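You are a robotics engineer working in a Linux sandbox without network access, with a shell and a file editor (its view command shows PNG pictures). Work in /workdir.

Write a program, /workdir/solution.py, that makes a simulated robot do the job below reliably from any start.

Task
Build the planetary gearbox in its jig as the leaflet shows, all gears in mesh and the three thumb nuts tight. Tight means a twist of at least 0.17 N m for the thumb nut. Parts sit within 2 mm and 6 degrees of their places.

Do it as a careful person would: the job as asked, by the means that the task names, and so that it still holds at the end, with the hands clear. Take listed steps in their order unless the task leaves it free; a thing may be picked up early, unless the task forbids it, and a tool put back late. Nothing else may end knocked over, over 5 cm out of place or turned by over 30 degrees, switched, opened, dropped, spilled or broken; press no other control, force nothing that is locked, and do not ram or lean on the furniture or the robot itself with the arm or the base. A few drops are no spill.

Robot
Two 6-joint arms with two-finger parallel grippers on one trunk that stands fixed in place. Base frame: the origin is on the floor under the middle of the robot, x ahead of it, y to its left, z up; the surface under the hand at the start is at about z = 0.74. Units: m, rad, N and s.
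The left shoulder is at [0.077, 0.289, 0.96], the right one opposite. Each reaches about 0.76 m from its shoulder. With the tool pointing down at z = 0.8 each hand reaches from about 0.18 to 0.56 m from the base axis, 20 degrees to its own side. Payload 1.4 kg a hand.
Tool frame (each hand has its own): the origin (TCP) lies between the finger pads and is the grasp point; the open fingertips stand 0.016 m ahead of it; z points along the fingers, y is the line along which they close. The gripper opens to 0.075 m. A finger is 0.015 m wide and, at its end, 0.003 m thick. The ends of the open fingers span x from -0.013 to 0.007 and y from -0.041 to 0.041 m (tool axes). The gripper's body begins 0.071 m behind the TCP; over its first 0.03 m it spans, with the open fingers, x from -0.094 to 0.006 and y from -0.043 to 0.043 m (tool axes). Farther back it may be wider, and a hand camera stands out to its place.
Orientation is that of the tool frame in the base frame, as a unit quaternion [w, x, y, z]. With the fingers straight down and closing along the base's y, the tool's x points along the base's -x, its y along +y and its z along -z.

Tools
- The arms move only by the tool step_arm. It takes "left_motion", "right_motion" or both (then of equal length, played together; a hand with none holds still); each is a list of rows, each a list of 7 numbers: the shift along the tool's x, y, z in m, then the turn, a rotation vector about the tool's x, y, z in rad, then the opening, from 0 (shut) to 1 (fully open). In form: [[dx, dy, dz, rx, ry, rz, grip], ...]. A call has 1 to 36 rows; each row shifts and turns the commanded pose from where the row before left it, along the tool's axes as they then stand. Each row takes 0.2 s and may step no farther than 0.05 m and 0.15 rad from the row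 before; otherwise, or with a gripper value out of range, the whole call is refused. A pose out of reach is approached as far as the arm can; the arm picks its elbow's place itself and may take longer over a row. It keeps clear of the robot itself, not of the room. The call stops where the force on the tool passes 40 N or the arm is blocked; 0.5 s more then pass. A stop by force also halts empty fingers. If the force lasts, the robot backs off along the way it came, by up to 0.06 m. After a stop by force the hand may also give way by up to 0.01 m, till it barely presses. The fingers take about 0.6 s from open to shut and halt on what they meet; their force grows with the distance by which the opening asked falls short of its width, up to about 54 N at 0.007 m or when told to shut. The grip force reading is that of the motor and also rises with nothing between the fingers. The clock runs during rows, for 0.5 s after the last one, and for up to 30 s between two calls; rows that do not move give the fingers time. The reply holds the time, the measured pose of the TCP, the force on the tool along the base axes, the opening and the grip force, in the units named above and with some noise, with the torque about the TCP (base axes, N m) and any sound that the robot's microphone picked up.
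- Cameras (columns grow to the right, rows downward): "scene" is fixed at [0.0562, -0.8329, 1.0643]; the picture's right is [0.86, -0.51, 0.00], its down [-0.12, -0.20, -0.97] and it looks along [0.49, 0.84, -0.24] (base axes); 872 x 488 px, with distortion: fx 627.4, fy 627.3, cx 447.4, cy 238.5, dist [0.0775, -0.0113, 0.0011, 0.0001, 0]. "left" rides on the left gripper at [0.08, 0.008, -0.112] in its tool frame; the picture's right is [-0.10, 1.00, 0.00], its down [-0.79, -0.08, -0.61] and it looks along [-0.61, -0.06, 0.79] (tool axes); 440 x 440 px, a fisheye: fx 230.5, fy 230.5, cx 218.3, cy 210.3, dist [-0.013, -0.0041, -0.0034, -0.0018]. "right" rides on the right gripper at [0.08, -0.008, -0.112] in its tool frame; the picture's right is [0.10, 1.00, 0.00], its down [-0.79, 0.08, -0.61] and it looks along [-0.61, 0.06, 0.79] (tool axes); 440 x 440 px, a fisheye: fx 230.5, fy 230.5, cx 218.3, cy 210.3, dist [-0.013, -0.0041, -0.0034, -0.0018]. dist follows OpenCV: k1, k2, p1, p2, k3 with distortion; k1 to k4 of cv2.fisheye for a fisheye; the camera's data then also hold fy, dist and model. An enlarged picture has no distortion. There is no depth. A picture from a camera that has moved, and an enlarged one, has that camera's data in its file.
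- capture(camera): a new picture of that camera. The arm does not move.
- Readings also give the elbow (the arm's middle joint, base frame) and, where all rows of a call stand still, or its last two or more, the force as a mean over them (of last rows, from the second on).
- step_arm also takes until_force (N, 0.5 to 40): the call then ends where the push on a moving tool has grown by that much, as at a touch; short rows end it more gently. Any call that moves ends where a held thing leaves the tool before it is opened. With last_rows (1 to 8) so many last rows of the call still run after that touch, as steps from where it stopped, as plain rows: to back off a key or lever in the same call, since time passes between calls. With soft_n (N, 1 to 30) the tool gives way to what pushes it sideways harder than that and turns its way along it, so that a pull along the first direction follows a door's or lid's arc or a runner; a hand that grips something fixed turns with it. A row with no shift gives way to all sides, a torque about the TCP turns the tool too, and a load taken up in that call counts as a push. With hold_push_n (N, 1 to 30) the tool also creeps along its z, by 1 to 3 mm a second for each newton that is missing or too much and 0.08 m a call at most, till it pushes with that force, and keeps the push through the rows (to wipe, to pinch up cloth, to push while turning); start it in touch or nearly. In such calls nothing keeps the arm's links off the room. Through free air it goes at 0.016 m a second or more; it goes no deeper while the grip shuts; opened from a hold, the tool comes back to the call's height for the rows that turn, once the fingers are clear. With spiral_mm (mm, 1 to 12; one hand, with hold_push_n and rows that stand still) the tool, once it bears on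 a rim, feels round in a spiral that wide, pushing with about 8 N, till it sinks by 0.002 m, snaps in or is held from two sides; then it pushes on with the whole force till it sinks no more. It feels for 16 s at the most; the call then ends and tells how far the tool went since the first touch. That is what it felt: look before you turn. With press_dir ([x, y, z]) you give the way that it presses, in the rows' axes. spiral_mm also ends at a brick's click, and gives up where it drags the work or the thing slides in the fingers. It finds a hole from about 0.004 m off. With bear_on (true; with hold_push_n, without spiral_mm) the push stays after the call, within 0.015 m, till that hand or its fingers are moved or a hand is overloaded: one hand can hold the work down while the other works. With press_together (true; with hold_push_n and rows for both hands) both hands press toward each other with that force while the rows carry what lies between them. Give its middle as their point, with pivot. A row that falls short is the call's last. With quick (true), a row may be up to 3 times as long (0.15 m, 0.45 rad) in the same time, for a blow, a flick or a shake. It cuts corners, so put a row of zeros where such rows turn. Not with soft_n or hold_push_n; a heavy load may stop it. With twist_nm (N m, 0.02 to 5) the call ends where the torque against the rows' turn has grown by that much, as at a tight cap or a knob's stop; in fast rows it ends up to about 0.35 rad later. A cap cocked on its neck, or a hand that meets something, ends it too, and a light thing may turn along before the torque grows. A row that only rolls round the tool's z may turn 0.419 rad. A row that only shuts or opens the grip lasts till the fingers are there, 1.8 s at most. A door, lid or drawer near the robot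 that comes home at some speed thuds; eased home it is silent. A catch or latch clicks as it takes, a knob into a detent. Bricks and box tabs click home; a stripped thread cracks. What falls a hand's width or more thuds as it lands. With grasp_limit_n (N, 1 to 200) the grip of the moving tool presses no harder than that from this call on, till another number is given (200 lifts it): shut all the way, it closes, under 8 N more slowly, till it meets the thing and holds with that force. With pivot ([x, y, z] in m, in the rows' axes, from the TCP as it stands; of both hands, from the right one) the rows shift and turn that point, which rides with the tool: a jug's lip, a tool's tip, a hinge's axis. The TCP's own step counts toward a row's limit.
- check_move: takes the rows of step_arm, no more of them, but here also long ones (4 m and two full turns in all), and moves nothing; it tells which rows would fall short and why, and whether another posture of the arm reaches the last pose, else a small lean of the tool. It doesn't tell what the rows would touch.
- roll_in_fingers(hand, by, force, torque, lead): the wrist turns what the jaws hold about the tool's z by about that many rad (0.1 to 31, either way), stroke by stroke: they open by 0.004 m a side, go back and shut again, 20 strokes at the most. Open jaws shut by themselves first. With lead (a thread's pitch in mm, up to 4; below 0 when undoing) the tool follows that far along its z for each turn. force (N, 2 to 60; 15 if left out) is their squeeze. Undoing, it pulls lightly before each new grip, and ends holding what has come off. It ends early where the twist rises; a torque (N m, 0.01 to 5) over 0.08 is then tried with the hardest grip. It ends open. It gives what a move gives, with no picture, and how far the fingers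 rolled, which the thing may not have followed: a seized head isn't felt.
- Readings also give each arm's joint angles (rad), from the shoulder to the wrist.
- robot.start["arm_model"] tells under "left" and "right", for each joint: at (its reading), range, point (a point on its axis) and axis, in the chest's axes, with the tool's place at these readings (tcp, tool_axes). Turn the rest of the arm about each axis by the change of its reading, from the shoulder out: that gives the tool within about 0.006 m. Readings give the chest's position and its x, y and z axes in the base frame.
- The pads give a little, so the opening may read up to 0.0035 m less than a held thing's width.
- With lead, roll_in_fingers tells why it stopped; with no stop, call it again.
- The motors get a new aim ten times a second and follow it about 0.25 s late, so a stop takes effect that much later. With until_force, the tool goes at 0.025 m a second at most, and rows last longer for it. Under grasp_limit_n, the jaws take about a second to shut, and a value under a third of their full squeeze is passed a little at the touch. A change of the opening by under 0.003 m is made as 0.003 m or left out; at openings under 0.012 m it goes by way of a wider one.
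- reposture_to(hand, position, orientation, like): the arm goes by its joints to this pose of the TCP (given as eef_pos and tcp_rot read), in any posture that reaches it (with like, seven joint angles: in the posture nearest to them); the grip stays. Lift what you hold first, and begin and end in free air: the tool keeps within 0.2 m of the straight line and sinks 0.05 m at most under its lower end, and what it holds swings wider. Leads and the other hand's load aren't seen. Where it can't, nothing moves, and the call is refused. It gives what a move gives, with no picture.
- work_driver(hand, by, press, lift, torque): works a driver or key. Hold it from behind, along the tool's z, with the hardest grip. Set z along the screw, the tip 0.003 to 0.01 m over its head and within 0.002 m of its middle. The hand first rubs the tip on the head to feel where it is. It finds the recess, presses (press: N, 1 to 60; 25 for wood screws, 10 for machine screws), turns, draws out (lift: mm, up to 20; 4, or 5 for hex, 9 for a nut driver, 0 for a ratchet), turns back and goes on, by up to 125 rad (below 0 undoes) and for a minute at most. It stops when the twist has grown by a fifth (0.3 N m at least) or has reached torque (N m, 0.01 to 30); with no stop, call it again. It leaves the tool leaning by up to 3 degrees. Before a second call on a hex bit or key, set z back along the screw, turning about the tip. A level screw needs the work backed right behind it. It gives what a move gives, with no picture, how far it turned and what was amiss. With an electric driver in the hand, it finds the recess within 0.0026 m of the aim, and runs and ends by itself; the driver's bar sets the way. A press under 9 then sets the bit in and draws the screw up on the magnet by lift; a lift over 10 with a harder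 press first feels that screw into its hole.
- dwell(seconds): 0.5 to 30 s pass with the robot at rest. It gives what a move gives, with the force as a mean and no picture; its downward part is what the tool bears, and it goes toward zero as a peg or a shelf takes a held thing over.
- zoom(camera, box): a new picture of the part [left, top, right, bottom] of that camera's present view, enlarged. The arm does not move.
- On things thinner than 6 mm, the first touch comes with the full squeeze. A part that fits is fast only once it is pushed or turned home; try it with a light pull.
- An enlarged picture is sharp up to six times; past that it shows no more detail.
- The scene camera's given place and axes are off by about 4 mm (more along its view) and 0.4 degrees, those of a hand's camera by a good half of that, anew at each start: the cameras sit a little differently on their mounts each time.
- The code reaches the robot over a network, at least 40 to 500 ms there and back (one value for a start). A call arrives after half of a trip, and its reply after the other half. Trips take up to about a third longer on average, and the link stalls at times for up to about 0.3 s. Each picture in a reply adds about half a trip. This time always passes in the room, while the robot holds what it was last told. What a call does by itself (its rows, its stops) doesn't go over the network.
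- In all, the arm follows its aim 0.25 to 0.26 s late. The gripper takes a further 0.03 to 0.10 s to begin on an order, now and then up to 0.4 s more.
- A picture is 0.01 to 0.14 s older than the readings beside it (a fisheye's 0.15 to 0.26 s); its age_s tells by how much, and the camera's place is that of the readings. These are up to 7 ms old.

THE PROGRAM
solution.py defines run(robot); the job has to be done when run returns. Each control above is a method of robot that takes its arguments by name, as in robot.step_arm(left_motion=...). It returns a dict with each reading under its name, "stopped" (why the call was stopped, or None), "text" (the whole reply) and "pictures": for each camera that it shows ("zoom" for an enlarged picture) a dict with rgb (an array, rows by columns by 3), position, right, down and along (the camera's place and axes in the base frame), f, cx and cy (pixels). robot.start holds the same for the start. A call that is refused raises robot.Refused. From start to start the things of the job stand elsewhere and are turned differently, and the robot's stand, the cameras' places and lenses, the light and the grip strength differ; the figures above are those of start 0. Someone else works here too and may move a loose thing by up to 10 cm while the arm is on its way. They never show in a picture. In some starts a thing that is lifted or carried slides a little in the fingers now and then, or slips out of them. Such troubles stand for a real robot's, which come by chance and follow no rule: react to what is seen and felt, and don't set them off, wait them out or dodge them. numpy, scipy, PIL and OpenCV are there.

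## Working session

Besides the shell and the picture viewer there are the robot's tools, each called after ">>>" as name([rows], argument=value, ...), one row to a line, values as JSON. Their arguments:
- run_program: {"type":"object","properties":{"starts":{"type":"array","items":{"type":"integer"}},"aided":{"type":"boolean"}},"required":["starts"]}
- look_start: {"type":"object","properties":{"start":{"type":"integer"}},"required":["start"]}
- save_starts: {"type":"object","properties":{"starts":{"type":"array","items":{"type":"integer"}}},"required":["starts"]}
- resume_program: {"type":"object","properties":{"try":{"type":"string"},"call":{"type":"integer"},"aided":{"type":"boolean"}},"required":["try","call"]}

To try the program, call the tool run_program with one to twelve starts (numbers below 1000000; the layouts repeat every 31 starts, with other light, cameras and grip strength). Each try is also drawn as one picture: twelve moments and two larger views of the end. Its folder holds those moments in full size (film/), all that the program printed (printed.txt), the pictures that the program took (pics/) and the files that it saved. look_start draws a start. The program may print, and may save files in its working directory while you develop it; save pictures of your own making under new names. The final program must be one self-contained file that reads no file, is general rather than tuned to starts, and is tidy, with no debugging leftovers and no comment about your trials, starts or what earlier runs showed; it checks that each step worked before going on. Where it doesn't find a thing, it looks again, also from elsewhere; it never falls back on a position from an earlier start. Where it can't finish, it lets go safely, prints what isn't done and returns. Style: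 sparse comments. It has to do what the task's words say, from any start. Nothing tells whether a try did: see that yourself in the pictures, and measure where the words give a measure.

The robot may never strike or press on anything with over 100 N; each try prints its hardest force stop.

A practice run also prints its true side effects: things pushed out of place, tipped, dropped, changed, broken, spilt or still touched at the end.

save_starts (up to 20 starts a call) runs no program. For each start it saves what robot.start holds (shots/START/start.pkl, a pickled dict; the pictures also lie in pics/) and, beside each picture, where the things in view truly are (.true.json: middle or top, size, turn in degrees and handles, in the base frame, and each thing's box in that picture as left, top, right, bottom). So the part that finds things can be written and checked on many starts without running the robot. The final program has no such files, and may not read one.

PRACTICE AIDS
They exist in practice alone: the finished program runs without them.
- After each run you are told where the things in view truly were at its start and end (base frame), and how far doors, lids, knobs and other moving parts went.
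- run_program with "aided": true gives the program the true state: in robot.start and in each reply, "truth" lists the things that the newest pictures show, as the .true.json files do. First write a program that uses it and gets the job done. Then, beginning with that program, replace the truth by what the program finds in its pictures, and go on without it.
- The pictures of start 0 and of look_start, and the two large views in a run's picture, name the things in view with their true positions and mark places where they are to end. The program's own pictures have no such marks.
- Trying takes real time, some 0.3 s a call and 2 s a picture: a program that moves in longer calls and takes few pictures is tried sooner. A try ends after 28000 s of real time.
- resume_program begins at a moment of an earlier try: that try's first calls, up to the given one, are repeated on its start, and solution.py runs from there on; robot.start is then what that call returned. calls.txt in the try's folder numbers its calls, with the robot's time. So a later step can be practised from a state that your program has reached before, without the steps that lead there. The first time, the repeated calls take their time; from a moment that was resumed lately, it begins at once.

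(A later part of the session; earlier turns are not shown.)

```bash
cd /workdir; cat src/g_bench.py src/h_scout.py
```

```text
# ---------------------------------------------------------------- the bench: what is where, and moving over it

FIXTURE = np.vstack([BASE.surface(1.5 * MM), STANDS.surface(1.5 * MM)])


def levelled(T, height):
    return pose(about(EZ, yaw_of(T)), (*T[:2, 3], height))


class Bench:
    def __init__(self, robot):
        self.robot = robot
        self.arms = [Arm(robot, 'left'), Arm(robot, 'right')]
        self.jig = shift(0.52, 0, PLATE)
        self.loose, self.built, self.clutter = [], [], []
        self.busy, self.in_sight = None, True
        self.lay_ground()

    def other(self, arm):
        return self.arms[arm is self.arms[0]]

    def lay_ground(self):
        x, y = np.meshgrid(np.arange(1000, dtype=np.float32) * MM, np.arange(1600, dtype=np.float32) * MM - 0.8, indexing='ij')
        self.laid, back = self.jig, inv(self.jig).astype(np.float32)
        u, v = (back[k, 0] * x + back[k, 1] * y + back[k, 3] for k in (0, 1))
        self.ground = np.where((np.abs(u) < BOARD_SIZE[0]) & (np.abs(v) < BOARD_SIZE[1]), BOARD, TABLE).astype(np.float32)
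        leaflet = (u > 0.16) & (np.abs(v) < 0.31)
        self.ground[leaflet] = np.minimum(TABLE + (u[leaflet] - 0.16) * 1.9, 1.01)
        self.ground[u < TABLE_EDGE - 0.01] = TABLE - 0.05
        self.ground[x < 0.14] = 0.93
        self.ground[x < 0.08] = 1.3

    def relief(self, without=None, extra=()):
        clouds = [apply(self.jig, FIXTURE)] + self.clutter
        clouds += [apply(p.T, p.kind.cloud) for p in [*self.loose, *extra]]
        clouds += [apply(self.jig @ p.T, p.kind.cloud) for p in self.built if p is not without]
        return Relief(self.ground, clouds)

    def clear(self, arm, Ts, relief):
        """How high the hand and its load stay above everything near them at these poses."""
        points = HAND_POINTS + HAND_SWAY * np.float32(arm.width if arm.load else arm.opening)
        if arm.load:
            points = np.vstack([points, apply(arm.in_hand, arm.load.kind.cloud[::15]).astype(np.float32)])
        return relief.clearance(Ts, points, np.full(len(points), 2))

    def lookout(self, arm):
        """The pose from which an idle hand watches the jig."""
        R = pointing(55 * DEG * arm.side, 48 * DEG)
        return pose(R, apply(self.jig, EZ * 0.03) - R @ (arm.mount[:3, 3] + 0.46 * unit(np.array([-0.21, 0, 1]))))

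    def leaves_room(self, arm, T):
        """Whether a hand at T stays clear of the other one at its lookout."""
        post = self.lookout(self.other(arm))
        ahead = unit(post[:3, 2] * (1, 1, 0))
        return (apply(T, HAND_POINTS) @ ahead).min() > (apply(post, HAND_POINTS) @ ahead).max() + 0.03

    def travel(self, arm, T, relief=None):
        """Gets the other arm out of the way and goes to T."""
        relief, other = relief or self.relief(), self.other(arm)
        if norm((other.pose - other.home)[:3, 3]) > 0.03:
            room = self.leaves_room(arm, arm.goal) and self.leaves_room(arm, T)
            self.park(other, self.lookout(other) if room else other.home, relief)
        self.busy = arm
        self.cross(arm, T, relief)

    def free_fingers(self, arm, relief):
        """Lifts an empty hand as far as its fingers need in order to open or shut."""
        wanted, widths = arm.opening, np.linspace(arm.width, arm.opening, 9)
        lift = 6 * MM - relief.hand_clearance(np.tile(arm.goal, (9, 1, 1)), widths).min()
        if lift > 1 * MM and np.ptp(widths) > 3 * MM and not arm.load:
            arm.opening = arm.width
            arm.line(raised(arm.goal, lift))
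            arm.opening = wanted

    def cross(self, arm, T, relief):
        """Rises, crosses over and comes down to T."""
        self.free_fingers(arm, relief)
        here = arm.goal
        for level in np.arange(min(here[2, 3], T[2, 3]), 1.1, 0.015):
            ends = [raised(P, max(0, level - P[2, 3])) for P in (here, T)]
            start, end = (arm.joints_for(P) for P in ends)
            way = arm.true_pose(np.linspace(start, end, int(np.abs(end - start).sum() / 0.03) + 8))
            if self.clear(arm, way, relief).min() > 0.01:
                break
        sinks = ends[1][2, 3] > T[2, 3]
        if ends[0][2, 3] > here[2, 3] + 2 * MM:
            arm.line(ends[0], 0.03, wait=False)
        arm.swing(ends[1], wait=not sinks)
        if sinks:
            arm.line(T, 0.025)
        if arm.stopped:
            raise Trouble('the %s arm was stopped on its way' % arm.name)
        arm.resync(1 if norm(between(arm.aim, arm.read)[:3]) > 4 * MM else 0.3)

    def park(self, arm, T, relief=None):
        if norm(between(arm.pose, T) / leeway(30, 10, 10)) > 1:
            self.cross(arm, T, relief or self.relief())

    def viewpoints(self, arm, point, distance, relief, leans=(0,), margin=0.02):
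        """Poses from which the camera sees the point clear of the fingers, with their costs."""
        facing = np.arctan2(*(point - arm.shoulder)[1::-1])
        grid = np.array(list(itertools.product(np.arange(-100, 101, 20), np.arange(-14, 50, 7), leans))) * DEG
        R = pointing(facing + grid[:, 0], grid[:, 1]) @ about(EX, grid[:, 2])
        Ts = pose(R, point - R @ (arm.mount[:3, 3] + distance * unit(np.array([-0.14, 0, 1]))))
        Ts = Ts[arm.slack(Ts) > 0.1]
        if len(Ts):
            Ts = Ts[relief.hand_clearance(Ts, SPAN) > margin]
        sight = unit((Ts @ arm.mount)[:, :3, 3] - point)
        return Ts, sight, 0.1 / arm.slack(Ts) + 3 * (1 - sight[:, 2])

    def view_of(self, point, distance, radius, unlike=(), arms=None):
        """Goes to a good place to see the point from, unlike the given views, and looks."""
        relief, options = self.relief(), []
        for arm in arms or self.arms:
            for farther in (0, 0.05, 0.12):
                Ts, sight, cost = self.viewpoints(arm, point, distance + farther, relief)
                for view in unlike:
                    cost += 4 * np.exp(-(1 - sight @ unit(view.T[:3, 3] - point)) / 0.08)
                cost += farther * 15 + norm(between(Ts, arm.pose) * (2, 2, 2, 0.3, 0.3, 0.3))
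                options += [(c, arm, T) for c, T in zip(cost, Ts)]
        if not options:
            raise Trouble('no place to look from')
        _, arm, T = min(options, key=lambda o: o[0])
        arm.opening = SPAN
        self.travel(arm, T, relief)
        return arm, arm.look(point, radius)

    # the jig

    def hidden(self, view, arm, without=(), base=False):
        """The depth of whatever may stand in front of a thing in this view."""
        bodies = [(p.mesh, self.jig @ p.T) for p in self.built if p not in without] + [(BASE, self.jig)] * base
        if arm.load and arm.load not in without:
            bodies.append((arm.load.mesh, arm.pose @ arm.in_hand))
        return np.minimum(view.hand, cv2.erode(depth_of(view.cover(bodies)), np.ones((3, 3))))

    def fit_jig(self, arm, view, starts, reach):
        cover, maps = self.hidden(view, arm), edge_maps(view, 2.5)
        found = sorted((c for T in starts for c in slides(view, BASE, T, maps, reach, 3, cover)), key=lambda c: -c[0])
        fits = [fit([view], BASE, T, leeway(20, 5, 5), (14, 10, 6, 3), [cover]) for _, T in found[:4]]
        return max(fits, key=lambda f: f.score, default=Fit(self.jig))

    def track_jig(self, arm, view):
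        """The jig's pose in a view, given that it stands level and near where it was; None if it does not show."""
        mesh, cover, maps, known = BASE, self.hidden(view, arm), edge_maps(view, 2.5), levelled(self.jig, PLATE)
        if any(p.kind is SPIDER for p in self.built) and len(edge_samples(view, BASE, known, cover, 4.0)[0]) < 250:
            mesh, cover = HOUSING, self.hidden(view, arm, [p for p in self.built if p.kind in (RING, SPIDER)])
        ahead, fits = unit((known - view.T)[:3, 3] * (1, 1, 0)), []
        for reach, turns, steps, enough in ((18, [0], [0], 0.52), (90, [-4, 0, 4], [-8, -4, 0, 4, 8], 0.42)):
            starts = [shift(*ahead * step * MM) @ known for step in steps]
            starts += [T for a in turns for _, T in slides(view, mesh, known @ spin(a * DEG), maps, reach, 3, cover, 2)]
            sights = [T[:3, 3] - view.T[:3, 3] for T in starts]
            starts = [shift(*sight * (PLATE - T[2, 3]) / sight[2]) @ T for T, sight in zip(starts, sights)]
            fits += [fit([view], mesh, T, leeway(6, 0.5, 1.5, 2.5), (12, 8, 5, 3), [cover]) for T in starts]
            best = max((f for f in fits if f.count > 90), key=lambda f: f.score - 4 * norm((f.T - known)[:3, 3]), default=Fit(known))
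            if best.score > enough:
                return best.T
        return None

    def locate(self, arm):
        """Sees where the jig is from this arm's posture; False if it does not show."""
        seen = self.track_jig(arm, arm.look(apply(self.jig, EZ * 0.012), 0.085))
        self.jig, self.in_sight = (self.jig, False) if seen is None else (seen, True)
        if norm((self.jig - self.laid)[:2, 3]) > 8 * MM:
            self.lay_ground()
        return self.in_sight

    def regain_jig(self):
        """Looks for the jig from other sides if it did not show the last time."""
        views = []
        while not self.in_sight:
            if len(views) == 4:
                raise Defeat('the gearbox is no longer in its jig')
            arm, view = self.view_of(apply(self.jig, EZ * 0.012), 0.27, 0.085, views)
            views.append(view)
            self.locate(arm)

    def observe(self, arm):
        """Locates the jig and gives the other hand's view of it, tied to that, or None."""
        self.locate(arm)
        other = self.other(arm)
        if other.load or not self.leaves_room(arm, arm.pose):
            return None
        self.park(other, self.lookout(other))
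        side = other.look(apply(self.jig, EZ * 0.025), 0.095)
        own = side.hand
        side.hand = np.minimum(own, arm.outline(side, arm.pose))
        seen = self.track_jig(arm, side)
        if seen is None:
            return None
        side.T, self.in_sight = self.jig @ inv(seen) @ side.T, True
        side.hand = np.minimum(own, arm.outline(side, arm.pose))
        return side

    def note_jig(self, arm, view, T):
        arm.sightings.append((arm.joints, inv(view.T) @ T))
        self.jig = calibrate(self.arms, self.jig)

    def find_jig(self, arm):
        for k, y in enumerate((0, -0.1, 0.1, -0.2, 0.2)):
            middle = np.array([0.52, y - 0.03, PLATE])
            arm.opening = SPAN
            arm.swing(pose(pointing(0.6 * arm.side, 0.25), (0.41, middle[1] - 0.08 * arm.side, 0.99)))
            view = arm.look(middle, 0.2)
            turns = np.arange(-8, 9, 4) if k == 0 else np.arange(-45, 45, 5)
            starts = [pose(about(EZ, a * DEG), middle + (dx, dy, 0)) for a in turns for dx in (-0.06, 0.06) for dy in (-0.07, 0.07)]
            found = self.fit_jig(arm, view, starts, 60)
            found = max((fit([view], BASE, found.T @ spin(a * 90 * DEG), leeway(5, 2, 2), (6, 3), [view.hand]) for a in range(4)),
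                        key=lambda f: f.score)
            if found.score > 0.5:
                self.jig = found.T
                self.note_jig(arm, view, found.T)
                return True
        return False

    def learn_arm(self, arm):
        """Looks at the jig in many postures, which tells where the arm's readings are off."""
        self.park(self.other(arm), self.other(arm).home)
        if not self.find_jig(arm):
            return False
        self.lay_ground()
        relief = self.relief()
        Ts = np.concatenate([self.viewpoints(arm, self.jig[:3, 3], d, relief, (-15, 0, 15), 0.06)[0] for d in (0.25, 0.31)])
        Ts = Ts[arm.slack(Ts) > 0.2]
        if len(Ts) < 8:
            return False
        Ts = Ts[lean_of(Ts) <= np.sort(lean_of(Ts))[:20].max(initial=41 * DEG)]
        joints, chosen = arm.joints_for(Ts), [arm.joints]
        for _ in range(8):
            chosen.append(joints[np.argmax(norm(joints[:, None] - np.array(chosen)).min(1))])
        chosen, fingers_seen = chosen[1:], False
        while chosen:
            q = chosen.pop(int(np.argmin(norm(np.array(chosen) - arm.joints))))
            arm.opening = SPAN if fingers_seen else 0.045
            self.cross(arm, arm.true_pose(q), relief)
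            if not fingers_seen:
                fingers_seen = arm.find_fingers(arm.look(apply(arm.pose, EZ * -0.004), 0.05))
            view = arm.look(self.jig[:3, 3], 0.125)
            found = self.fit_jig(arm, view, [self.jig @ spin(a * DEG) for a in (-3, 0, 3)], 48)
            if found.score > 0.5:
                self.note_jig(arm, view, found.T)
        return len(arm.sightings) > 3 and fingers_seen


# ---------------------------------------------------------------- searching the table

DOWN = np.diag([1.0, -1, -1])
SEARCH_ORDER = (RING, SPIDER, OUTPUT_CARRIER, CRANK, INPUT_SUN, MIDDLE_SUN, PLANET, BEARING, MIDDLE_CARRIER, NUT)
DRAB = (MIDDLE_CARRIER, NUT)


def convincing(kind, found, expected):
    if expected:
        return found.score > 0.32 and found.colour > 0.08 and found.merit > 0.46
    if kind is NUT:
        return found.count > 60 and found.score > (0.38 if found.contrasts[-1] > 0.35 else 0.5)
    if found.score > 0.3 and found.colour > 0.5 and found.count > 60 and kind not in DRAB:
        return True
    return found.score > 0.4 and found.colour > 0.1 and found.merit > 0.6


class Scout(Bench):
    def lacking(self, kind):
        return KIT[kind] - sum(p.kind is kind for p in self.loose + self.built + [a.load for a in self.arms if a.load])

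    def rested(self, kind, T, view):
        """Slides a part along the line of sight toward the board or the table, if it seems to lie on them."""
        sight = apply(T, kind.mesh.middle) - view.T[:3, 3]
        way = np.linspace(-0.025, 0.025, 41)[:, None] * sight
        points = apply(T, kind.cloud[::7]) + way[:, None]
        u, v, _ = np.moveaxis(apply(inv(self.jig), points), -1, 0)
        inland = np.minimum(BOARD_SIZE[0] - np.abs(u), BOARD_SIZE[1] - np.abs(v)) - 2 * MM
        gaps = np.minimum(points[..., 2] - TABLE, np.maximum(points[..., 2] - BOARD, -inland)).min(1)
        if gaps[0] < 0 or gaps[-1] > 0 or norm((T - self.jig)[:2, 3]) < 0.06 or kind in (MIDDLE_CARRIER, SPIDER):
            return T
        return shift(*way[np.argmin(np.abs(gaps))] / (1 + (0.2 / sight[2]) ** 2)) @ T

    def identify(self, arm, view, kind, middle, reach, starts=(), sought=None):
        """The fit of such a part about there, other than the known ones, or None if nothing is enough like it."""
        known = [(p.middle, 0.012) for p in self.loose if p.kind is kind and p is not sought]
        known += [(apply(self.jig, p.middle), 0.022 if kind is NUT else 0.012) for p in self.built if p.kind is kind]
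        cover = self.hidden(view, arm, base=True)
        for found in match(view, kind, guesses(view, kind, middle, reach) + list(starts), cover):
            if all(norm(apply(found.T, kind.mesh.middle) - other) > apart for other, apart in known):
                expected = any(alike(kind, found.T, T, 0.01, 14 * DEG) for T in starts)
                found.T = self.rested(kind, found.T, view)
                low = apply(found.T, kind.mesh.points)[:, 2].min()
                return found if convincing(kind, found, expected) and TABLE - 0.012 < low < PLATE + 0.07 else None

    def scan(self, middle, unlike, keen):
        """Looks at a patch of the table and takes a closer look at whatever has the colour of a missing part."""
        arm, view = self.view_of(middle, 0.33, 0.145, unlike)
        top = view.turned(DOWN, middle, MM, 165)
        distance = top.T[2, 3] - middle[2]
        jig = top.cover([(BASE, self.jig)] + [(p.mesh, self.jig @ p.T) for p in self.built])
        levels = np.maximum(top.T[2, 3] - depth_of(jig) + 0.006, middle[2])
        spots = top.on_level(np.dstack(np.meshgrid(np.arange(top.w), np.arange(top.h))), levels[..., None])
        u, v, _ = np.moveaxis(apply(inv(self.jig), spots), -1, 0)
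        heap = np.maximum(colour_map(top, 'teal', distance), colour_map(top, 'yellow', distance)) > 0.3
        heap = cv2.morphologyEx((heap & (top.hand > distance) & (np.abs(v) > 0.36)).astype(np.uint8), cv2.MORPH_OPEN, disc(20))
        self.clutter.append(spots[heap > 0][::3] + (0, 0, 0.07))
        free = (top.hand > distance) & (u > TABLE_EDGE) & (u < 0.165) & (np.abs(v) < 0.52) & (cv2.dilate(heap, disc(40)) == 0)

        def apart_from(cover, rim):
            return cv2.dilate((cover > 0).astype(np.uint8), disc(rim)) == 0

        free &= apart_from(top.cover([(p.mesh, p.T) for p in self.loose]), 5)
        fixture = top.cover([(STANDS, self.jig)]) + jig * ((levels < PLATE + 0.004) | (not keen))
        for kind in SEARCH_ORDER:
            if self.lacking(kind) < 1:
                continue
            colour, size = colour_map(top, kind.colour, distance), kind.mesh.radius
            if kind is NUT:
                colour = cv2.morphologyEx(cv2.morphologyEx(colour, cv2.MORPH_CLOSE, disc(5)), cv2.MORPH_OPEN, disc(7))
            alike_in_jig = top.cover([(p.mesh, self.jig @ p.T) for p in self.built if p.kind.colour == kind.colour])
            colour = colour * apart_from(alike_in_jig + fixture * (kind in DRAB), 3)
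            least = {NUT: 0.25 if keen else 0.6, PLANET: 0.08, BEARING: 0.08}.get(kind, 0.25)
            for _ in range(8):
                colour *= free
                amount = cv2.blur(colour, (15, 15)) * (colour > 0)
                if self.lacking(kind) < 1 or amount.max() < least:
                    break
                seed = spot = spots[np.unravel_index(amount.argmax(), amount.shape)]
                for _ in range(6):
                    weights = colour * (norm(spots - spot) < size * 1.1)
                    spot = np.tensordot(weights, spots, 2) / weights.sum()
                colour[(norm(spots - seed) < 0.011) | (norm(spots - spot) < size)] = 0
                found = self.identify(arm, arm.look(spot, size * 1.3 + 0.012), kind, spot, size * 0.6 + 0.005)
                if found:
                    self.loose.append(Part(kind, found.T))
                    free &= apart_from(top.draw(kind.mesh, found.T), 5)
        return view

    def survey(self, kinds, near=None):
        """Searches until no part of these kinds is missing: first near a point, then all over, then from other sides."""
        def tiles(columns):
            return [apply(self.jig, np.array([u, v, BOARD + 0.006 - PLATE]))
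                    for k, v in enumerate(columns) for u in (-0.11, 0.08)[::(-1) ** k]]

        first, second = tiles((-0.33, -0.11, 0.11, 0.33)), tiles((-0.42, -0.21, 0, 0.21, 0.42))
        if near is not None:
            near = np.r_[near[:2], BOARD + 0.006]
            first, second = ([near] + sorted(group, key=lambda p: norm(p - near)) for group in (first, second))
        seen = []
        for k, middle in enumerate(first + second + first + second):
            if all(self.lacking(kind) < 1 for kind in kinds):
                return
            try:
                unlike = [view for at, view in seen if norm(at - middle) < 0.01]
                seen.append((middle, self.scan(middle, unlike, k >= len(first) or (k == 0 and near is not None))))
            except Trouble:
                continue
```

```bash
cd /workdir; cat src/a_geom.py src/c_parts.py; cat dev/hook.py dev/exp11.py dev/case250.py dev/case253.py dev/exp9.py
```

```text
"""Builds the two-stage planetary gearbox in its jig, guided by the hand cameras."""
import itertools

import cv2
import numpy as np
from scipy.spatial.transform import Rotation

MM = 1e-3
DEG = np.pi / 180
EX, EY, EZ = np.eye(3)


class Trouble(Exception):
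    """A try did not work out."""


class Defeat(Exception):
    """There is no point in trying again."""


# ---------------------------------------------------------------- rigid motions

def rot(v):
    return Rotation.from_rotvec(np.array(v, float).reshape(-1, 3)).as_matrix().reshape(np.shape(v) + (3,))


def rotvec(R):
    return Rotation.from_matrix(np.array(R).reshape(-1, 3, 3)).as_rotvec().reshape(np.shape(R)[:-1])


def pose(R=np.eye(3), p=(0, 0, 0)):
    T = np.zeros(np.broadcast_shapes(np.shape(R)[:-2], np.shape(p)[:-1]) + (4, 4))
    T[..., :3, :3], T[..., :3, 3], T[..., 3, 3] = R, p, 1
    return T


def inv(T):
    R = T[..., :3, :3].swapaxes(-1, -2)
    return pose(R, -(R @ T[..., :3, 3:])[..., 0])


def shift(x=0.0, y=0.0, z=0.0):
    return pose(p=(x, y, z))


def about(axis, angle):
    return rot(np.multiply.outer(angle, axis))


def spin(angle):
    return pose(about(EZ, angle))


def swivelled(T, centre, angle):
    """T turned about the upright through a point."""
    return shift(*centre) @ spin(angle) @ shift(*-centre) @ T


def raised(T, height):
    return shift(z=height) @ T


def apply(T, points):
    return points @ T[:3, :3].T + T[:3, 3]


def moved(T, step):
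    """T shifted by step[:3] and turned about its own origin by step[3:], in the outer axes."""
    return pose(rot(step[..., 3:]) @ T[..., :3, :3], T[..., :3, 3] + step[..., :3])


def between(A, B):
    turn = rotvec(B[..., :3, :3] @ A[..., :3, :3].swapaxes(-1, -2))
    return np.concatenate([B[..., :3, 3] - A[..., :3, 3], turn], -1)


def norm(v):
    return np.linalg.norm(v, axis=-1)


def unit(v):
    return v / np.maximum(norm(v), 1e-12)[..., None]


def wrap(angle, period=2 * np.pi):
    return (angle + period / 2) % period - period / 2


def tilt_of(T):
    return np.arccos(np.clip(T[..., 2, 2], -1, 1))


def yaw_of(T):
    return np.arctan2(T[..., 1, 0] - T[..., 0, 1], T[..., 0, 0] + T[..., 1, 1])


def aligning(a, b):
    """The least rotation that takes direction a to b."""
    axis = np.cross(a, b)
    angle = np.arctan2(norm(axis), np.dot(a, b))
    if norm(axis) < 1e-9:
        axis = np.cross(a, EX if abs(a[0]) < 0.9 else EY)
    return rot(unit(axis) * angle)


def polar(radius, angle):
    return np.stack([radius * np.cos(angle), radius * np.sin(angle)], -1)


def leeway(shift_mm, tilt_deg, turn_deg, rise_mm=None):
    """How far a pose may be off, per axis."""
    rise_mm = shift_mm if rise_mm is None else rise_mm
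    return np.array([shift_mm * MM, shift_mm * MM, rise_mm * MM, tilt_deg * DEG, tilt_deg * DEG, turn_deg * DEG])


def pointing(heading, pitch):
    """A tool that points down, leans by pitch toward the heading, and closes across it."""
    return about(EZ, heading) @ about(EY, -np.asarray(pitch)) @ np.diag([-1.0, 1, -1])


# ---------------------------------------------------------------- the kit

TABLE, BOARD, PLATE = 0.740, 0.754, 0.778
BOARD_SIZE = 0.135, 0.35      # half its depth and half its width
TABLE_EDGE = -0.222           # from the jig's middle
THIRDS = np.arange(3) * 120 * DEG
STUD_CIRCLE, PIN_CIRCLE = 52, 24
STUD_TOP = 54 * MM


def teeth(full, end, count, height, chamfer):
    turns = np.arange(count) * 2 * np.pi / count
    return [capped((mirrored(end, a), 0), (mirrored(full, a), chamfer), (mirrored(full, a), height - chamfer),
                   (mirrored(end, a), height)) for a in turns]


def gear(height):
    full = [(8.8, 1.38), (10.75, 1.6), (11.96, 1.36), (13.6, 0.47)]
    end = [(8.8, 0.8), (10.25, 0.58), (11.26, 0.43), (12.53, 0.24)]
    return teeth(full, end, 12, height, 1.2) + [holed(circle(9.54), polygon(3.11, 12, 24), 0.7, height)]


def hexagon(apothem, z0, z1, chamfer):
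    outline = circle(apothem / np.cos(30 * DEG), 6, phase=30 * DEG)
    return capped((outline, z0), (outline, z1 - chamfer), (outline * (1 - chamfer / apothem), z1))


def carrier_arms():
    return [s for a in THIRDS for s in (slab(mirrored([(8.5, 6), (27.5, 6), (30.5, 3)], a), 0, 4.45),
                                        pin(3, 3, 16.2, 1.15, polar(PIN_CIRCLE, a)))]


def eyes(height):
    return [s for a in THIRDS for s in (
        holed(circle(8, 16, polar(STUD_CIRCLE, a), a), polygon(3.3, 8, 16, polar(STUD_CIRCLE, a), a), 0.85, height),
        box(42, 47, -5.6, 5.6, 0, height, turn=a))]


def ring_wall(height):
    outer, root = (circle(r, 36, phase=5 * DEG) for r in (44.6, 38.45))
    return eyes(height) + [solid((root, 0), (outer, 0), (outer, height), (root, height))]


def spider_solids():
    hub = holed(circle(14.6), polygon(6.3, 12, 24), 0.9, 5.5)
    return eyes(5.5) + [hub] + [box(10, 44.5, -7, 7, 0, 5.5, turn=a) for a in THIRDS]


def nut_solids():
    knob, core = circle(1, 84) * (11.92 + 0.58 * np.cos(np.arange(84) * np.pi / 3))[:, None], circle(4.3, 84)
    return [solid((core, 4.1), (knob, 4.1), (knob, 14), (core, 14)),
            turned([(4.3, 0), (7.3, 0), (7.3, 5), (4.3, 5)]),
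            turned([(3.9, -0.05), (4.4, -0.05), (4.4, 14.05), (3.9, 14.05), (3.2, 13.3), (3.2, 0.7)], skin='brass'),
            turned([(3.15, 0.9), (3.5, 0.9), (3.5, 13.1), (3.15, 13.1)], skin='steel')]


def base_solids():
    square = circle(1, 48)
    square *= 62 / np.abs(square).max(1, keepdims=True)
    bore = [(circle(r, 48), z) for r, z in ((14.7, 0), (14.15, -0.6), (14.15, -6), (7.8, -6), (7.8, -23.7))]
    studs = [pin(2.8, 0, STUD_TOP / MM, 1, polar(STUD_CIRCLE, a)) for a in THIRDS]
    return [solid((square, -23.7), (square, 0), *bore)] + studs


class Grip:
    """Where two pads can hold a part: the middle, the closing line, the width and the heights they touch."""

    def __init__(self, at, angle, width, low, high, cost=0.0):
        self.at, self.angle, self.cost = np.array(at) * MM, angle * DEG, cost
        self.width, self.low, self.high = width * MM, low * MM, high * MM


class Kind:
    """A sort of part. It looks the same order times in a turn, and rights itself from a tilt of steady degrees."""

    def __init__(self, name, colour, solids, order, grips, steady, flips=False):
        self.name, self.colour, self.mesh, self.order, self.grips = name, colour, Mesh(solids), order, grips
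        self.steady = steady * DEG
        self.colours = {skin: shade for skin, shade in (('body', colour), ('brass', 'brass')) if skin in self.mesh.skins}
        self.bottom, self.top = self.mesh.points[:, 2].min(), self.mesh.points[:, 2].max()
        self.turns = spin(2 * np.pi * np.arange(order) / order)
        self.flips, self.over = flips, pose(rot(EX * np.pi), EZ * self.top)
        self.symmetries = np.concatenate([self.turns, self.turns @ self.over]) if flips else self.turns
        self.cloud = self.mesh.surface(1 * MM)
        self.grasps = self.aspects = None

    def upward(self, T):
        return T @ self.over if self.flips and T[2, 2] < 0 else T


def across(at, angle, *sizes, **cost):
    return [Grip(at, angle + half, *sizes, **cost) for half in (0, 180)]


def all_round(at, angles, *sizes, **cost):
    return [Grip(at, angle, *sizes, **cost) for angle in angles]


def carrier_grips(by_one_arm, by_two_pins):
    return (across((9.25, 0), 0, 42.5, 0, 4.45) + across((6, 10.4), -30, 47.6, 4.45, 15, cost=by_two_pins)
            + across((17, 0), 90, 12, 0, 4.45, cost=by_one_arm) + all_round((PIN_CIRCLE, 0), range(0, 360, 30), 6, 4.45, 15.4, cost=5))


BLOCKS = [box(*xy, -23.7, -15.3, turn=k * 90 * DEG) for k in range(4) for xy in ((62.3, 70.2, 48.4, 70.2), (48.4, 62.8, 62.3, 70.2))]
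BARE_BASE, BASE = Mesh(base_solids()), Mesh(base_solids() + BLOCKS)
HOUSING = Mesh(base_solids() + BLOCKS + ring_wall(38.5) + [(rings + EZ * 38.6 * MM, skin) for rings, skin in spider_solids()])
STANDS = Mesh([pin(radius, -24, height - 24, 0.3, at) for at, radius, height in (
    ((-26, -112), 6, 5), ((73, -150), 9.5, 21), ((-15, -198), 10, 10), ((-15, -198), 4.5, 18),
    ((60.5, -283), 11.5, 11.3), ((60.5, -283), 4.5, 19.3))])
BEARING = Kind('bearing', 'blue', [
    turned([(12.5, 0), (13.5, 0), (14, 0.5), (14, 7.5), (13.5, 8), (12.5, 8)], skin='steel', n=36),
    turned([(6.7, 0), (8.4, 0), (8.4, 8), (6.7, 8), (6.05, 7.35), (6.05, 0.65)], skin='steel', n=36),
    turned([(8.2, 0.2), (12.7, 0.2), (12.7, 7.8), (8.2, 7.8)], n=36)], 24, [Grip((0, 0), 0, 28, 0, 8)], 50, flips=True)
OUTPUT_CARRIER = Kind('output carrier', 'green', carrier_arms() + [
    slab(circle(12, 20), 0, 4.45), pin(2.5, 3, 14.75, 1.1),
    turned([(0, -20), (4.9, -20), (5.9, -19), (5.9, 1), (0, 1)])], 3,
    carrier_grips(3, 6) + all_round((0, 0), range(0, 120, 20), 5, 4.45, 14)
    + all_round((0, 0), range(0, 120, 20), 11.8, -19, 0, cost=0.5), 50)
MIDDLE_SUN = Kind('middle sun', 'yellow', gear(13) + [hexagon(6, 9, 18, 0.8), pin(2.5, 17, 28, 1)], 6,
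                  [Grip((0, 0), a, 26.5, 0, 13) for a in (15, 45)], 42)
PLANET = Kind('planet', 'orange', gear(12), 12, [Grip((0, 0), 15, 26.5, 0, 12)], 48, flips=True)
RING = Kind('ring', 'blue', teeth([(34.36, 0.72), (39, 2.07)], [(35.5, 0.2), (39, 1.2)], 36, 19.3, 1.45) + ring_wall(19.3), 3,
            [g for a in range(20, 101, 10) for g in across(polar(39.5, a * DEG), a, 10.2, 0, 19.3)], 25, flips=True)
MIDDLE_CARRIER = Kind('middle carrier', 'white', carrier_arms() + [holed(circle(12), polygon(6.17, 6, 24), 0.8, 4.45)], 3,
                      carrier_grips(0.5, 0.5), 30)
INPUT_SUN = Kind('input sun', 'red', gear(13) + [pin(6.05, 9, 21.4, 0.3, skin='body'), hexagon(5, 20, 32, 1)], 6,
                 [Grip((0, 0), a, 26.5, 0, 13) for a in (15, 45)] + [Grip((0, 0), 0, 10, 21.4, 31, cost=1.0)], 38)
SPIDER = Kind('spider', 'teal', spider_solids(), 3,
              [g for r in (22, 27, 33) for g in across((r, 0), 90, 14, 0, 5.5, cost=r / 30)], 25, flips=True)
NUT = Kind('thumb nut', 'black', nut_solids(), 14, [Grip((0, 0), 180 / 14, 24.2, 4.1, 14)], 30)
CRANK = Kind('crank', 'purple', [
    holed(circle(10.5, phase=30 * DEG), polygon(5.2, 6, 24, phase=30 * DEG), 0.8, 10),
    slab(mirrored([(8, 6.5), (32.1, 6.5), (36.1, 3.1)]), 0, 6.4), pin(6.27, 5, 29, 1.8, (29, 0), 'body')], 1,
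    across((0, 0), 90, 21, 0, 10) + across((16, 0), 90, 13, 0, 6.4, cost=0.5)
    + [g for a in range(0, 180, 20) for g in across((29, 0), a, 12.5, 8, 27, cost=1.5)]
    + [g for side in (-1, 1) for g in across((29, 3.5 * side), 8 * side, 12.5, 8, 27, cost=3)], 22)
KIT = {BEARING: 1, OUTPUT_CARRIER: 1, MIDDLE_SUN: 1, PLANET: 6, RING: 2, MIDDLE_CARRIER: 1, INPUT_SUN: 1,
       SPIDER: 1, NUT: 3, CRANK: 1}


class Part:
    def __init__(self, kind, T):
        self.kind, self.mesh, self.T = kind, kind.mesh, T

    @property
    def middle(self):
        return apply(self.T, self.mesh.middle)


# ---------------------------------------------------------------- the hand's shape, in tool axes

SPAN = 0.075
FINGER = [(-58, -90, 4.2, 27.8, 20), (-40, -60, 3.2, 20.3, 14), (-27, -45, 2.4, 14.8, 8),
          (-9.3, -29.6, 1.4, 7.4, 5), (6, -14.5, 0.55, 4.6, 3.5), (16, -3.2, 0, 2.9, 2.9)]


def finger_solids(width):
    """FINGER lists, for each z: the back edge's x, the inner face's y, and the outer y in front and behind."""
    sections = [(np.array([(back, inner), (6.5, inner), (6.5, front), (back, behind)]) + (0, width / MM / 2), z)
                for z, back, inner, front, behind in FINGER]
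    return [capped(*sections), capped(*[(o[::-1] * (1, -1), z) for o, z in sections])]


PALM = Mesh([box(-98, 9, -66, 66, -84, -57), pin(40, -215, -80, 1, (-44, 0))])
CAMERA_POD = Mesh([box(66, 102, -24, 24, -136, -96)])

# ---- development hooks
import pickle, time, os, sys, functools, traceback
NOW=[0.0]; LOG=[]; TRUTH=[]; CALLS=[0]; T0=time.time()
START=int(os.environ.get('MOCK_START') or (os.getcwd().split('start')[-1] if 'start' in os.getcwd() else 0))
def fmt(x):
    if isinstance(x,np.ndarray): return '['+' '.join('%.1f'%v for v in x.ravel())+']'
    if isinstance(x,(float,np.floating)): return '%.2f'%x
    return str(x)
def say(*a):
    with open('trace.txt','a') as f: print('[%6.1f #%d r%d]'%(NOW[0],CALLS[0],time.time()-T0),*[fmt(x) for x in a],file=f)
np.set_printoptions(suppress=True,linewidth=200)
def wrap_(cls,name):
    def deco(f):
        orig=getattr(cls,name)
        setattr(cls,name,lambda *a,**k: f(orig,*a,**k))
    return deco
@wrap_(Arm,'take')
def _(o,self,reply):
    o(self,reply); NOW[0]=reply['time']
    LOG.append((NOW[0],self.name,self.read,getattr(self,'aim',None),self.force,self.torque,self.width,self.joints))
    if reply['stopped']: say('STOP',reply['stopped'][:130])
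    extra=[l[:200] for l in reply['text'].split('\n') if l and l!=reply['stopped'] and not l.startswith(('time','left_','right_','chest','left joints allow','right joints allow','stops so far'))]
    if extra: say('TEXT',extra)
def slim(v): return {k:x for k,x in v.__dict__.items() if k not in('soft','hand','colours')}
def mm6(d): return np.r_[d[:3]*1e3,d[3:]/DEG]
KNOWN=[]; BENCH=[None]
def watch(things):
    for t in things:
        if 'centre' not in t: continue
        if t['name']=='ring gear' and t['centre'][2]>0.78 and t.get('tilt',0)<2: continue
        c=np.array(t['centre']); same=[k for k in KNOWN if k['name']==t['name']]
        near=min(same,key=lambda k:norm(np.array(k['centre'])-c),default=None)
        d=norm(np.array(near['centre'])-c) if near else 9
        if d<2.2*MM and abs(near.get('tilt',0)-t.get('tilt',0))<3: continue
        if BENCH[0] and any(a.load and norm(apply(a.pose@a.in_hand,a.load.mesh.middle)-c)<0.014 for a in BENCH[0].arms): continue
        if d<0.012 or (near and len(same)>={'planet gear':6,'ring gear':2,'thumb nut':3}.get(t['name'],1) and 'planet' not in t['name'] and 'nut' not in t['name']): KNOWN.remove(near)
        KNOWN.append(t)
        if BENCH[0] and NOW[0]>60: say('    TRUE',t['name'],apply(inv(BENCH[0].jig),c)*1e3,'yaw %.0f'%wrap(t.get('yaw',0)-yaw_of(BENCH[0].jig)/DEG,360),'tilt',t.get('tilt'))
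@wrap_(Bench,'__init__')
def _(o,self,robot): o(self,robot); BENCH[0]=self
class Spy:
    def __init__(s,r): s.r=r; s.start=r.start; s.Refused=r.Refused; TRUTH[:]=r.start.get('truth',[]); watch(TRUTH)
    def __getattr__(s,n):
        f=getattr(s.r,n)
        def g(**k):
            r=f(**k); CALLS[0]+=1
            if r.get('truth'): TRUTH[:]=r['truth']; watch(r['truth'])
            return r
        return g
NV=[0]; LASTVIEW=[None]
def keep(tag,view,bodies=(),**extra):
    os.makedirs('v',exist_ok=True); NV[0]+=1; name='v/%03d_%s'%(NV[0],tag.replace(' ','_'))
    d=slim(view); d['rgb']=cv2.imencode('.png',view.rgb,[cv2.IMWRITE_PNG_COMPRESSION,1])[1]
    names={id(k.mesh):k.name for k in KIT}; names[id(BASE)]='base'
    pickle.dump(dict(d,bodies=[(names[id(m)],T) for m,T in bodies],time=NOW[0],truth=list(TRUTH),**extra),open(name+'.pkl','wb'))
    return NV[0]
@wrap_(Arm,'look')
def _(o,self,*a):
    v=o(self,*a); v.arm=self.name; v.width=self.width; LASTVIEW[0]=v; return v
MATCHED=[None]; _match=match
def match(*a):
    MATCHED[0]=_match(*a); return MATCHED[0]
def stack(b): return [(p.kind.name,p.T) for p in b.built]
@wrap_(Scout,'identify')
def _(o,self,arm,view,kind,*a,**k):
    r=o(self,arm,view,kind,*a,**k); b=r or MATCHED[0][0]
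    n=keep('id '+kind.name,view,[(kind.mesh,b.T)],ok=bool(r),jig=self.jig,built=stack(self))
    say('identify v%d'%n,kind.name,'OK' if r else 'no','edge',b.score,'col',b.colour,'n %d'%b.count,'tilt %.0f'%(tilt_of(b.T)/DEG),apply(inv(self.jig),apply(b.T,kind.mesh.middle))*1e3,'low %.1f'%(apply(b.T,kind.mesh.points)[:,2].min()*1e3))
    return r
@wrap_(Scout,'scan')
def _(o,self,middle,*a):
    v=o(self,middle,*a); n=keep('scan',v,[(p.mesh,p.T) for p in self.loose],jig=self.jig); say('scan v%d'%n,apply(inv(self.jig),middle)*1e3); return v
KINDS={k.name:k for k in KIT}
def checkpoint(b,tag):
    P=lambda L:[(p.kind.name,p.T) for p in L]
    pickle.dump(dict(jig=b.jig,loose=P(b.loose),built=P(b.built),clutter=b.clutter,arms=[(a.errors,a.seat,a.given_mount,a.lens) for a in b.arms],
        more=[(a.aim,a.opening,None,a.load and a.load.kind.name,a.in_hand) for a in b.arms],calls=CALLS[0],start=dict(b.robot.start),nv=NV[0]),open('state_%s.pkl'%tag,'wb'))
    say('CHECKPOINT',tag,CALLS[0])
def restore(robot,path,cls):
    S=pickle.load(open('/workdir/runs/'+os.environ.get('MOCK_STATE',path),'rb')); robot.start=S['start']; CALLS[0]=S['calls']
    b=cls(robot); b.jig=S['jig']; b.lay_ground(); b.clutter=S['clutter']
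    b.loose=[Part(KINDS[n],T) for n,T in S['loose']]; b.built=[Part(KINDS[n],T) for n,T in S.get('built',[])]
    r=robot.dwell(seconds=0.5)
    for k,a in enumerate(b.arms):
        a.errors,a.seat,a.given_mount,a.lens=S['arms'][k]; a.take(r); a.aim=a.read; a.opening=a.width
        if 'more' in S:
            a.aim,a.opening,_,n,a.in_hand=S['more'][k]; a.load=n and Part(KINDS[n],np.eye(4))
    return b
CRED=[None]; _cred=credible
def credible(*a):
    CRED[0]=_cred(*a); return CRED[0]
@wrap_(Bench,'free_fingers')
def _(o,self,arm,relief):
    z=arm.goal[2,3]; w=arm.width; o(self,arm,relief)
    if arm.goal[2,3]>z+1e-4: say(' FREE FINGERS',(arm.goal[2,3]-z)*1e3,w*1e3,arm.opening*1e3)
CLEAR=[0,0]
@wrap_(Bench,'clear')
def _(o,self,arm,Ts,relief):
    r=o(self,arm,Ts,relief); CLEAR[:]=r.min(),r.argmin()/len(r),Ts[:,2,3].max(); return r
@wrap_(Bench,'cross')
def _(o,self,arm,T,relief):
    o(self,arm,T,relief)
    if CLEAR[0]<=0.01: say(' CROSS NOT CLEAR',arm.name,CLEAR[0]*1e3,CLEAR[1],CLEAR[2],T[:3,3]*1e3)
@wrap_(Builder,'wedged')
def _(o,self,*a):
    r=o(self,*a)
    if r: say(' WEDGED')
    return r
@wrap_(Handler,'check_load')
def _(o,self,arm,side=None):
    before=arm.in_hand; r=o(self,arm,side); best=CRED[0]
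    if best is not MATCHED[0][0]: say(' NOT CREDIBLE',MATCHED[0][0].score,'n %d'%MATCHED[0][0].count)
    n=keep('held '+arm.load.kind.name,LASTVIEW[0],[(arm.load.mesh,best.T)],jig=self.jig,built=stack(self))
    say('held v%d'%n,arm.load.kind.name,'edge',best.score,'width %.1f'%(arm.width*1e3),'change',mm6(between(before,arm.in_hand)))
    return r
FITS=[]; _fit=fit
def fit(*a):
    f=_fit(*a); FITS.append(f); del FITS[:-20]; return f
_ranged=ranged
def ranged(view,side,mesh,T,cover):
    R=_ranged(view,side,mesh,T,cover); best=max(FITS[-5:],key=lambda f:f.score-8*norm((f.T-T)[:3,3]))
    sight,other=(unit(apply(T,mesh.middle)-v.T[:3,3]) for v in (view,side)); d=apply(best.T,mesh.middle)-apply(T,mesh.middle)
    n=keep('side',side,[(mesh,best.T)],mono=T,cover=cover.clip(0,9).astype(np.float16),eye=view.T)
    say(' ranged v%d'%n,'no' if R is T else 'by %.1f'%((R-T)[:3,3]@sight*1e3),'edge',best.score,'n %d'%best.count,'miss %.1f'%(d@unit(np.cross(sight,other))*1e3),'angle %.0f'%(np.arccos(sight@other)/DEG)); return R
@wrap_(Bench,'observe')
def _(o,self,arm):
    r=o(self,arm)
    if not r: say(' NO SIDE VIEW')
    return r
@wrap_(Builder,'on_course')
def _(o,self,arm,target):
    r=o(self,arm,target); say(' on course' if r else ' OFF COURSE',mm6(between(target,nearest_twin(arm.load.kind,inv(self.jig)@arm.pose@arm.in_hand,target)))); return r
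@wrap_(Arm,'approach')
def _(o,self,T):
    c=CALLS[0]; o(self,T); say(' approach',mm6(between(T,self.pose)),'calls',CALLS[0]-c)
@wrap_(Arm,'orbit')
def _(o,self,centre,angle,*a,**k):
    y=self.pose; o(self,centre,angle,*a,**k)
    if angle<0: say(' orbit %.0f got %.0f'%(angle/DEG,wrap(yaw_of(self.pose@inv(y))-angle)/DEG+angle/DEG),mm6(between(self.goal,self.pose))[:3],'F',self.force,'twist %.3f'%(self.torque+np.cross(self.pose[:3,3]-centre,self.force))[2],'w %.1f'%(self.width*1e3))
@wrap_(Stroke,'turn')
def _(o,self,to,**k):
    arm=self.arm; h=self.heading; o(self,to,**k)
    if to<h and arm.opening==0 and not arm.pending: say(' orbit %.0f got %.0f'%((to-h)/DEG,(self.heading-h)/DEG),mm6(between(self.tool(self.heading),arm.pose))[:3],'F',arm.force,'twist %.3f'%(arm.torque+np.cross(arm.pose[:3,3]-self.axis(self.heading),arm.force))[2],'w %.1f'%(arm.width*1e3),*(['drift',(self.places-self.places[3])[:3]*1e3] if not hasattr(self,'told') else [])); self.told=1
@wrap_(Stroke,'tighten')
def _(o,self,*a):
    r=o(self,*a); say('TIGHT' if r else 'NOT TIGHT'); return r
@wrap_(Fitter,'best_stroke')
def _(o,self,nut):
    r=o(self,nut); say('SCREW',r.arm.name,'pitch %.0f'%(np.arccos(-r.hold[2,2])/DEG),'range %.0f %.0f'%(r.first/DEG,r.last/DEG),nut.T[:3,3]*1e3); return r
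@wrap_(Bench,'fit_jig')
def _(o,self,arm,view,*a):
    f=o(self,arm,view,*a); n=keep('jig',view,[(BASE,f.T)]+[(p.mesh,f.T@p.T) for p in self.built])
    say('jig v%d'%n,'edge',f.score,'n %d'%f.count,'change',mm6(between(self.jig,f.T))); return f
@wrap_(Bench,'track_jig')
def _(o,self,arm,view):
    del FITS[:]; T=o(self,arm,view); f=next((f for f in FITS if f.T is T),None) or max(FITS,key=lambda f:f.score); n=keep('jig',view,[(BASE,f.T if T is None else T)]+[(p.mesh,(f.T if T is None else T)@p.T) for p in self.built])
    d=None if T is None else mm6(between(self.jig,T))
    say('NO JIG v%d'%n if T is None else 'JIG JUMP v%d'%n if norm(d[:3])>6 else 'jig v%d'%n,'edge',f.score,'n %d'%f.count,'change',d); return T
@wrap_(Handler,'clutch')
def _(o,self,part):
    r=o(self,part); say('CLUTCH',part.kind.name,r[0]); return r
@wrap_(Builder,'review')
def _(o,self,arm,side):
    o(self,arm,side); S=sum(self.stage(),[])
    if S:
        n=keep('review',LASTVIEW[0],[(p.mesh,self.jig@p.T) for p in self.built],jig=self.jig)
        say('review v%d'%n,*['%s %s'%(p.kind.name[:8],fmt(np.r_[p.T[:3,3]*1e3,yaw_of(p.T)/DEG])) for p in S])
@wrap_(Builder,'mesh_error')
def _(o,self):
    e=o(self); say('mesh error',e/DEG); return e
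@wrap_(Handler,'pick')
def _(o,self,arm,part,hold,width):
    T=part.T@hold; say('PICK',part.kind.name,arm.name,'lean %.0f'%(np.arccos(-T[2,2])/DEG),'in part %.0f'%(np.arccos(-abs(hold[2,2]) if part.kind.flips and hold[2,3]<0 else -hold[2,2])/DEG),'tilt %.0f'%(tilt_of(part.T)/DEG),'w',width*1e3,'slack',arm.slack(T))
    try: r=o(self,arm,part,hold,width)
    except Trouble: say(' NOT PICKED','width %.1f'%(arm.width*1e3)); raise
    say(' picked' if r else ' NOT PICKED','width %.1f'%(arm.width*1e3),mm6(between(part.T@hold,arm.pose)),arm.force); return r
@wrap_(Arm,'lower')
def _(o,self,T,*a):
    s=mm6(between(T,self.pose)); h=o(self,T,*a); say(' lower',s,'->',mm6(between(T,self.pose)),'F',self.force); return h
@wrap_(Builder,'wiggle')
def _(o,self,arm,P,r):
    o(self,arm,P,r); say(' WIGGLE',r*1e3,mm6(between(P@inv(arm.in_hand),arm.pose)),'F',arm.force)
@wrap_(Builder,'choose')
def _(o,self,arm,step,*a):
    g,d=o(self,arm,step,*a); T=self.jig@g@inv(arm.in_hand)
    say(' goal',np.r_[g[:3,3]*1e3,yaw_of(step.kind.upward(g))/DEG],'drop',d*1e3,'lean %.0f'%(np.arccos(-T[2,2])/DEG),'slack',arm.slack(T)); return g,d
@wrap_(Builder,'confirm')
def _(o,self,arm,step,part,goal):
    r=o(self,arm,step,part,goal); T=nearest_twin(part.kind,inv(self.jig)@PLACED[0],goal)
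    say('PLACED' if r else 'MISPLACED',part.kind.name,mm6(between(goal,T))); return r
PLACED=[None]
@wrap_(Handler,'placed')
def _(o,*a):
    PLACED[0]=o(*a); return PLACED[0]
@wrap_(Handler,'set_down')
def _(o,self,arm,*a):
    say('SET DOWN',arm.load.kind.name); return o(self,arm,*a)
@wrap_(Handler,'release')
def _(o,self,arm):
    say(' release tilt %.0f'%(tilt_of(arm.load.kind.upward(arm.pose@arm.in_hand))/DEG),'lean %.0f'%(np.arccos(-arm.pose[2,2])/DEG)); return o(self,arm)
@wrap_(Fitter,'attempt')
def _(o,self,step,*a):
    if NOW[0]>4500: raise Defeat('dev time cap')
    try: return o(self,step,*a)
    except Trouble as e: say('TROUBLE',e); raise
    except ValueError: say('CRASH caught',traceback.format_exc()); raise
@wrap_(Fitter,'gauge')
def _(o,self,arm,nut):
    r=o(self,arm,nut); b=max(FITS[-6:],key=lambda f:f.score); n=keep('nut',LASTVIEW[0],[(NUT.mesh,b.T)],jig=self.jig); T=inv(self.jig)@b.T
    say('NUT v%d'%n,b.score,'z %.2f'%(T[2,3]*1e3),(T-nut.T)[:2,3]*1e3,'tilt %.1f'%(tilt_of(T)/DEG),'jig',self.jig[:2,3]*1e3); return r
@wrap_(Builder,'put_in')
def _(o,self,step):
    i=len(self.built); say('=== STEP',i,step.kind.name); o(self,step); checkpoint(self,str(i))
@wrap_(Scout,'survey')
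def _(o,self,kinds,near=None):
    say('SURVEY',[k.name for k in kinds] if kinds is not KIT else 'all'); o(self,kinds,near); say('lacking',[(k.name,self.lacking(k)) for k in KIT if self.lacking(k)])
    if kinds is KIT: checkpoint(self,'s')
real_run=run
def guarded(f,robot):
    try: f(Spy(robot))
    except Exception:
        say('CRASH',traceback.format_exc()); print(traceback.format_exc()[-600:])
    pickle.dump(LOG,open('log.pkl','wb')); say('END cpu',time.process_time())
@wrap_(Handler,'push')
def _(o,self,points,*a):
    say('PUSH',points[points[:,2].argmax()]*1e3,*[np.array(x)*1e3 for x in a]); o(self,points,*a); say(' pushed with',self.busy.name,'lean %.0f'%(lean_of(self.busy.pose)/DEG),apply(inv(self.jig)@self.busy.pose,FINGERTIP)*1e3)
@wrap_(Builder,'base_pose')
def _(o,self,arm,view):
    del FITS[:]; T=o(self,arm,view); f=next((f for f in FITS if f.T is T),Fit(T)); n=keep('base',view,[(BASE,T)],jig=self.jig,built=stack(self))
    say('BASE v%d'%n,'edge',f.score,'tilt %.1f'%(tilt_of(T)/DEG),mm6(between(self.jig,T))); return T
@wrap_(Builder,'lifted_sun')
def _(o,self,arm,side):
    r=o(self,arm,side); b=max(FITS[-18:],key=lambda f:f.score); sun=self.latest(SUNS); n=keep('sun',LASTVIEW[0],[(sun.mesh,b.T)],jig=self.jig)
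    say('sun v%d'%n if r is None else 'SUN LIFTED v%d'%n,'edge',b.score,'n %d'%b.count,mm6(between(sun.T,inv(self.jig)@b.T))); return r
def fromtruth(b,things,name,kind,height,pick=None):
    t=[t for t in things if t['name']==name and 'centre' in t and norm(np.array(t['centre'][:2])-b.jig[:2,3])<0.04]
    return t
def main(robot):
    S=pickle.load(open('/workdir/runs/033_start%d/state_s.pkl'%START,'rb'))
    b=restore(robot,'033_start%d/state_s.pkl'%START,Fitter)
    for a in b.arms: a.aim=a.read; a.opening=a.width
    CALLS[0]=0
    def take(kind,near=None):
        ps=[p for p in b.loose if p.kind is kind]; p=min(ps,key=lambda p:norm(p.middle[:2]-near)) if near is not None else ps[0]
        b.loose.remove(p); return p
    def built(kind,h,yaw,at=(0,0),near=None):
        p=take(kind,near); p.T=pose(about(EZ,yaw*DEG),(*at,h*MM)); b.built.append(p); return p
    exec(open('/workdir/dev/case%d.py'%START).read(),dict(globals(),**locals()))
def run(robot): guarded(main,robot)
built(BEARING,-6,0); built(OUTPUT_CARRIER,2,51)
arm=min(b.arms,key=lambda a:norm(a.pose[:2,3]-b.jig[:2,3])); b.busy=arm
part=take(MIDDLE_SUN); b.upset=True
step=STEPS[2]; goal=b.goals(step)[0]
try: r=b.confirm(arm,step,part,goal)
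except Trouble as e: say('TROUBLE',e); r=False
if not r: b.put_in(step)
b.put_in(STEPS[3])
built(BEARING,-6,0); built(OUTPUT_CARRIER,2,10); built(MIDDLE_SUN,7.3,0)
for a,near in ((10,(0.553,0.166)),(130,(0.597,0.366)),(250,(0.52,0.275))): built(PLANET,7.25,0,polar(0.024,a*DEG),np.array(near))
built(RING,0,0,near=np.array((0.656,0.169))); built(MIDDLE_CARRIER,20.7,66); built(INPUT_SUN,25.1,0)
arm=min(b.arms,key=lambda a:norm(a.pose[:2,3]-b.jig[:2,3])); b.busy=arm
part=take(PLANET,np.array((0.524,0.393))); b.upset=True
step=STEPS[9]; G=b.goals(step); goal=G[np.argmin(G[:,0,3])]
b.review(arm,b.observe(arm)); G=b.goals(step); goal=G[np.argmin(G[:,0,3])]
r=b.confirm(arm,step,part,goal)
if not r: b.put_in(step)
for s in STEPS[10:12]: b.put_in(s)
def main(robot):
    if 'MOCK_STATE' not in os.environ: return real_run(robot)
    b=restore(robot,'',Fitter)
    for step in STEPS[len(b.built):int(os.environ.get('UPTO',99))]: b.put_in(step)
    stand_back(b)
def run(robot): guarded(main,robot)
```

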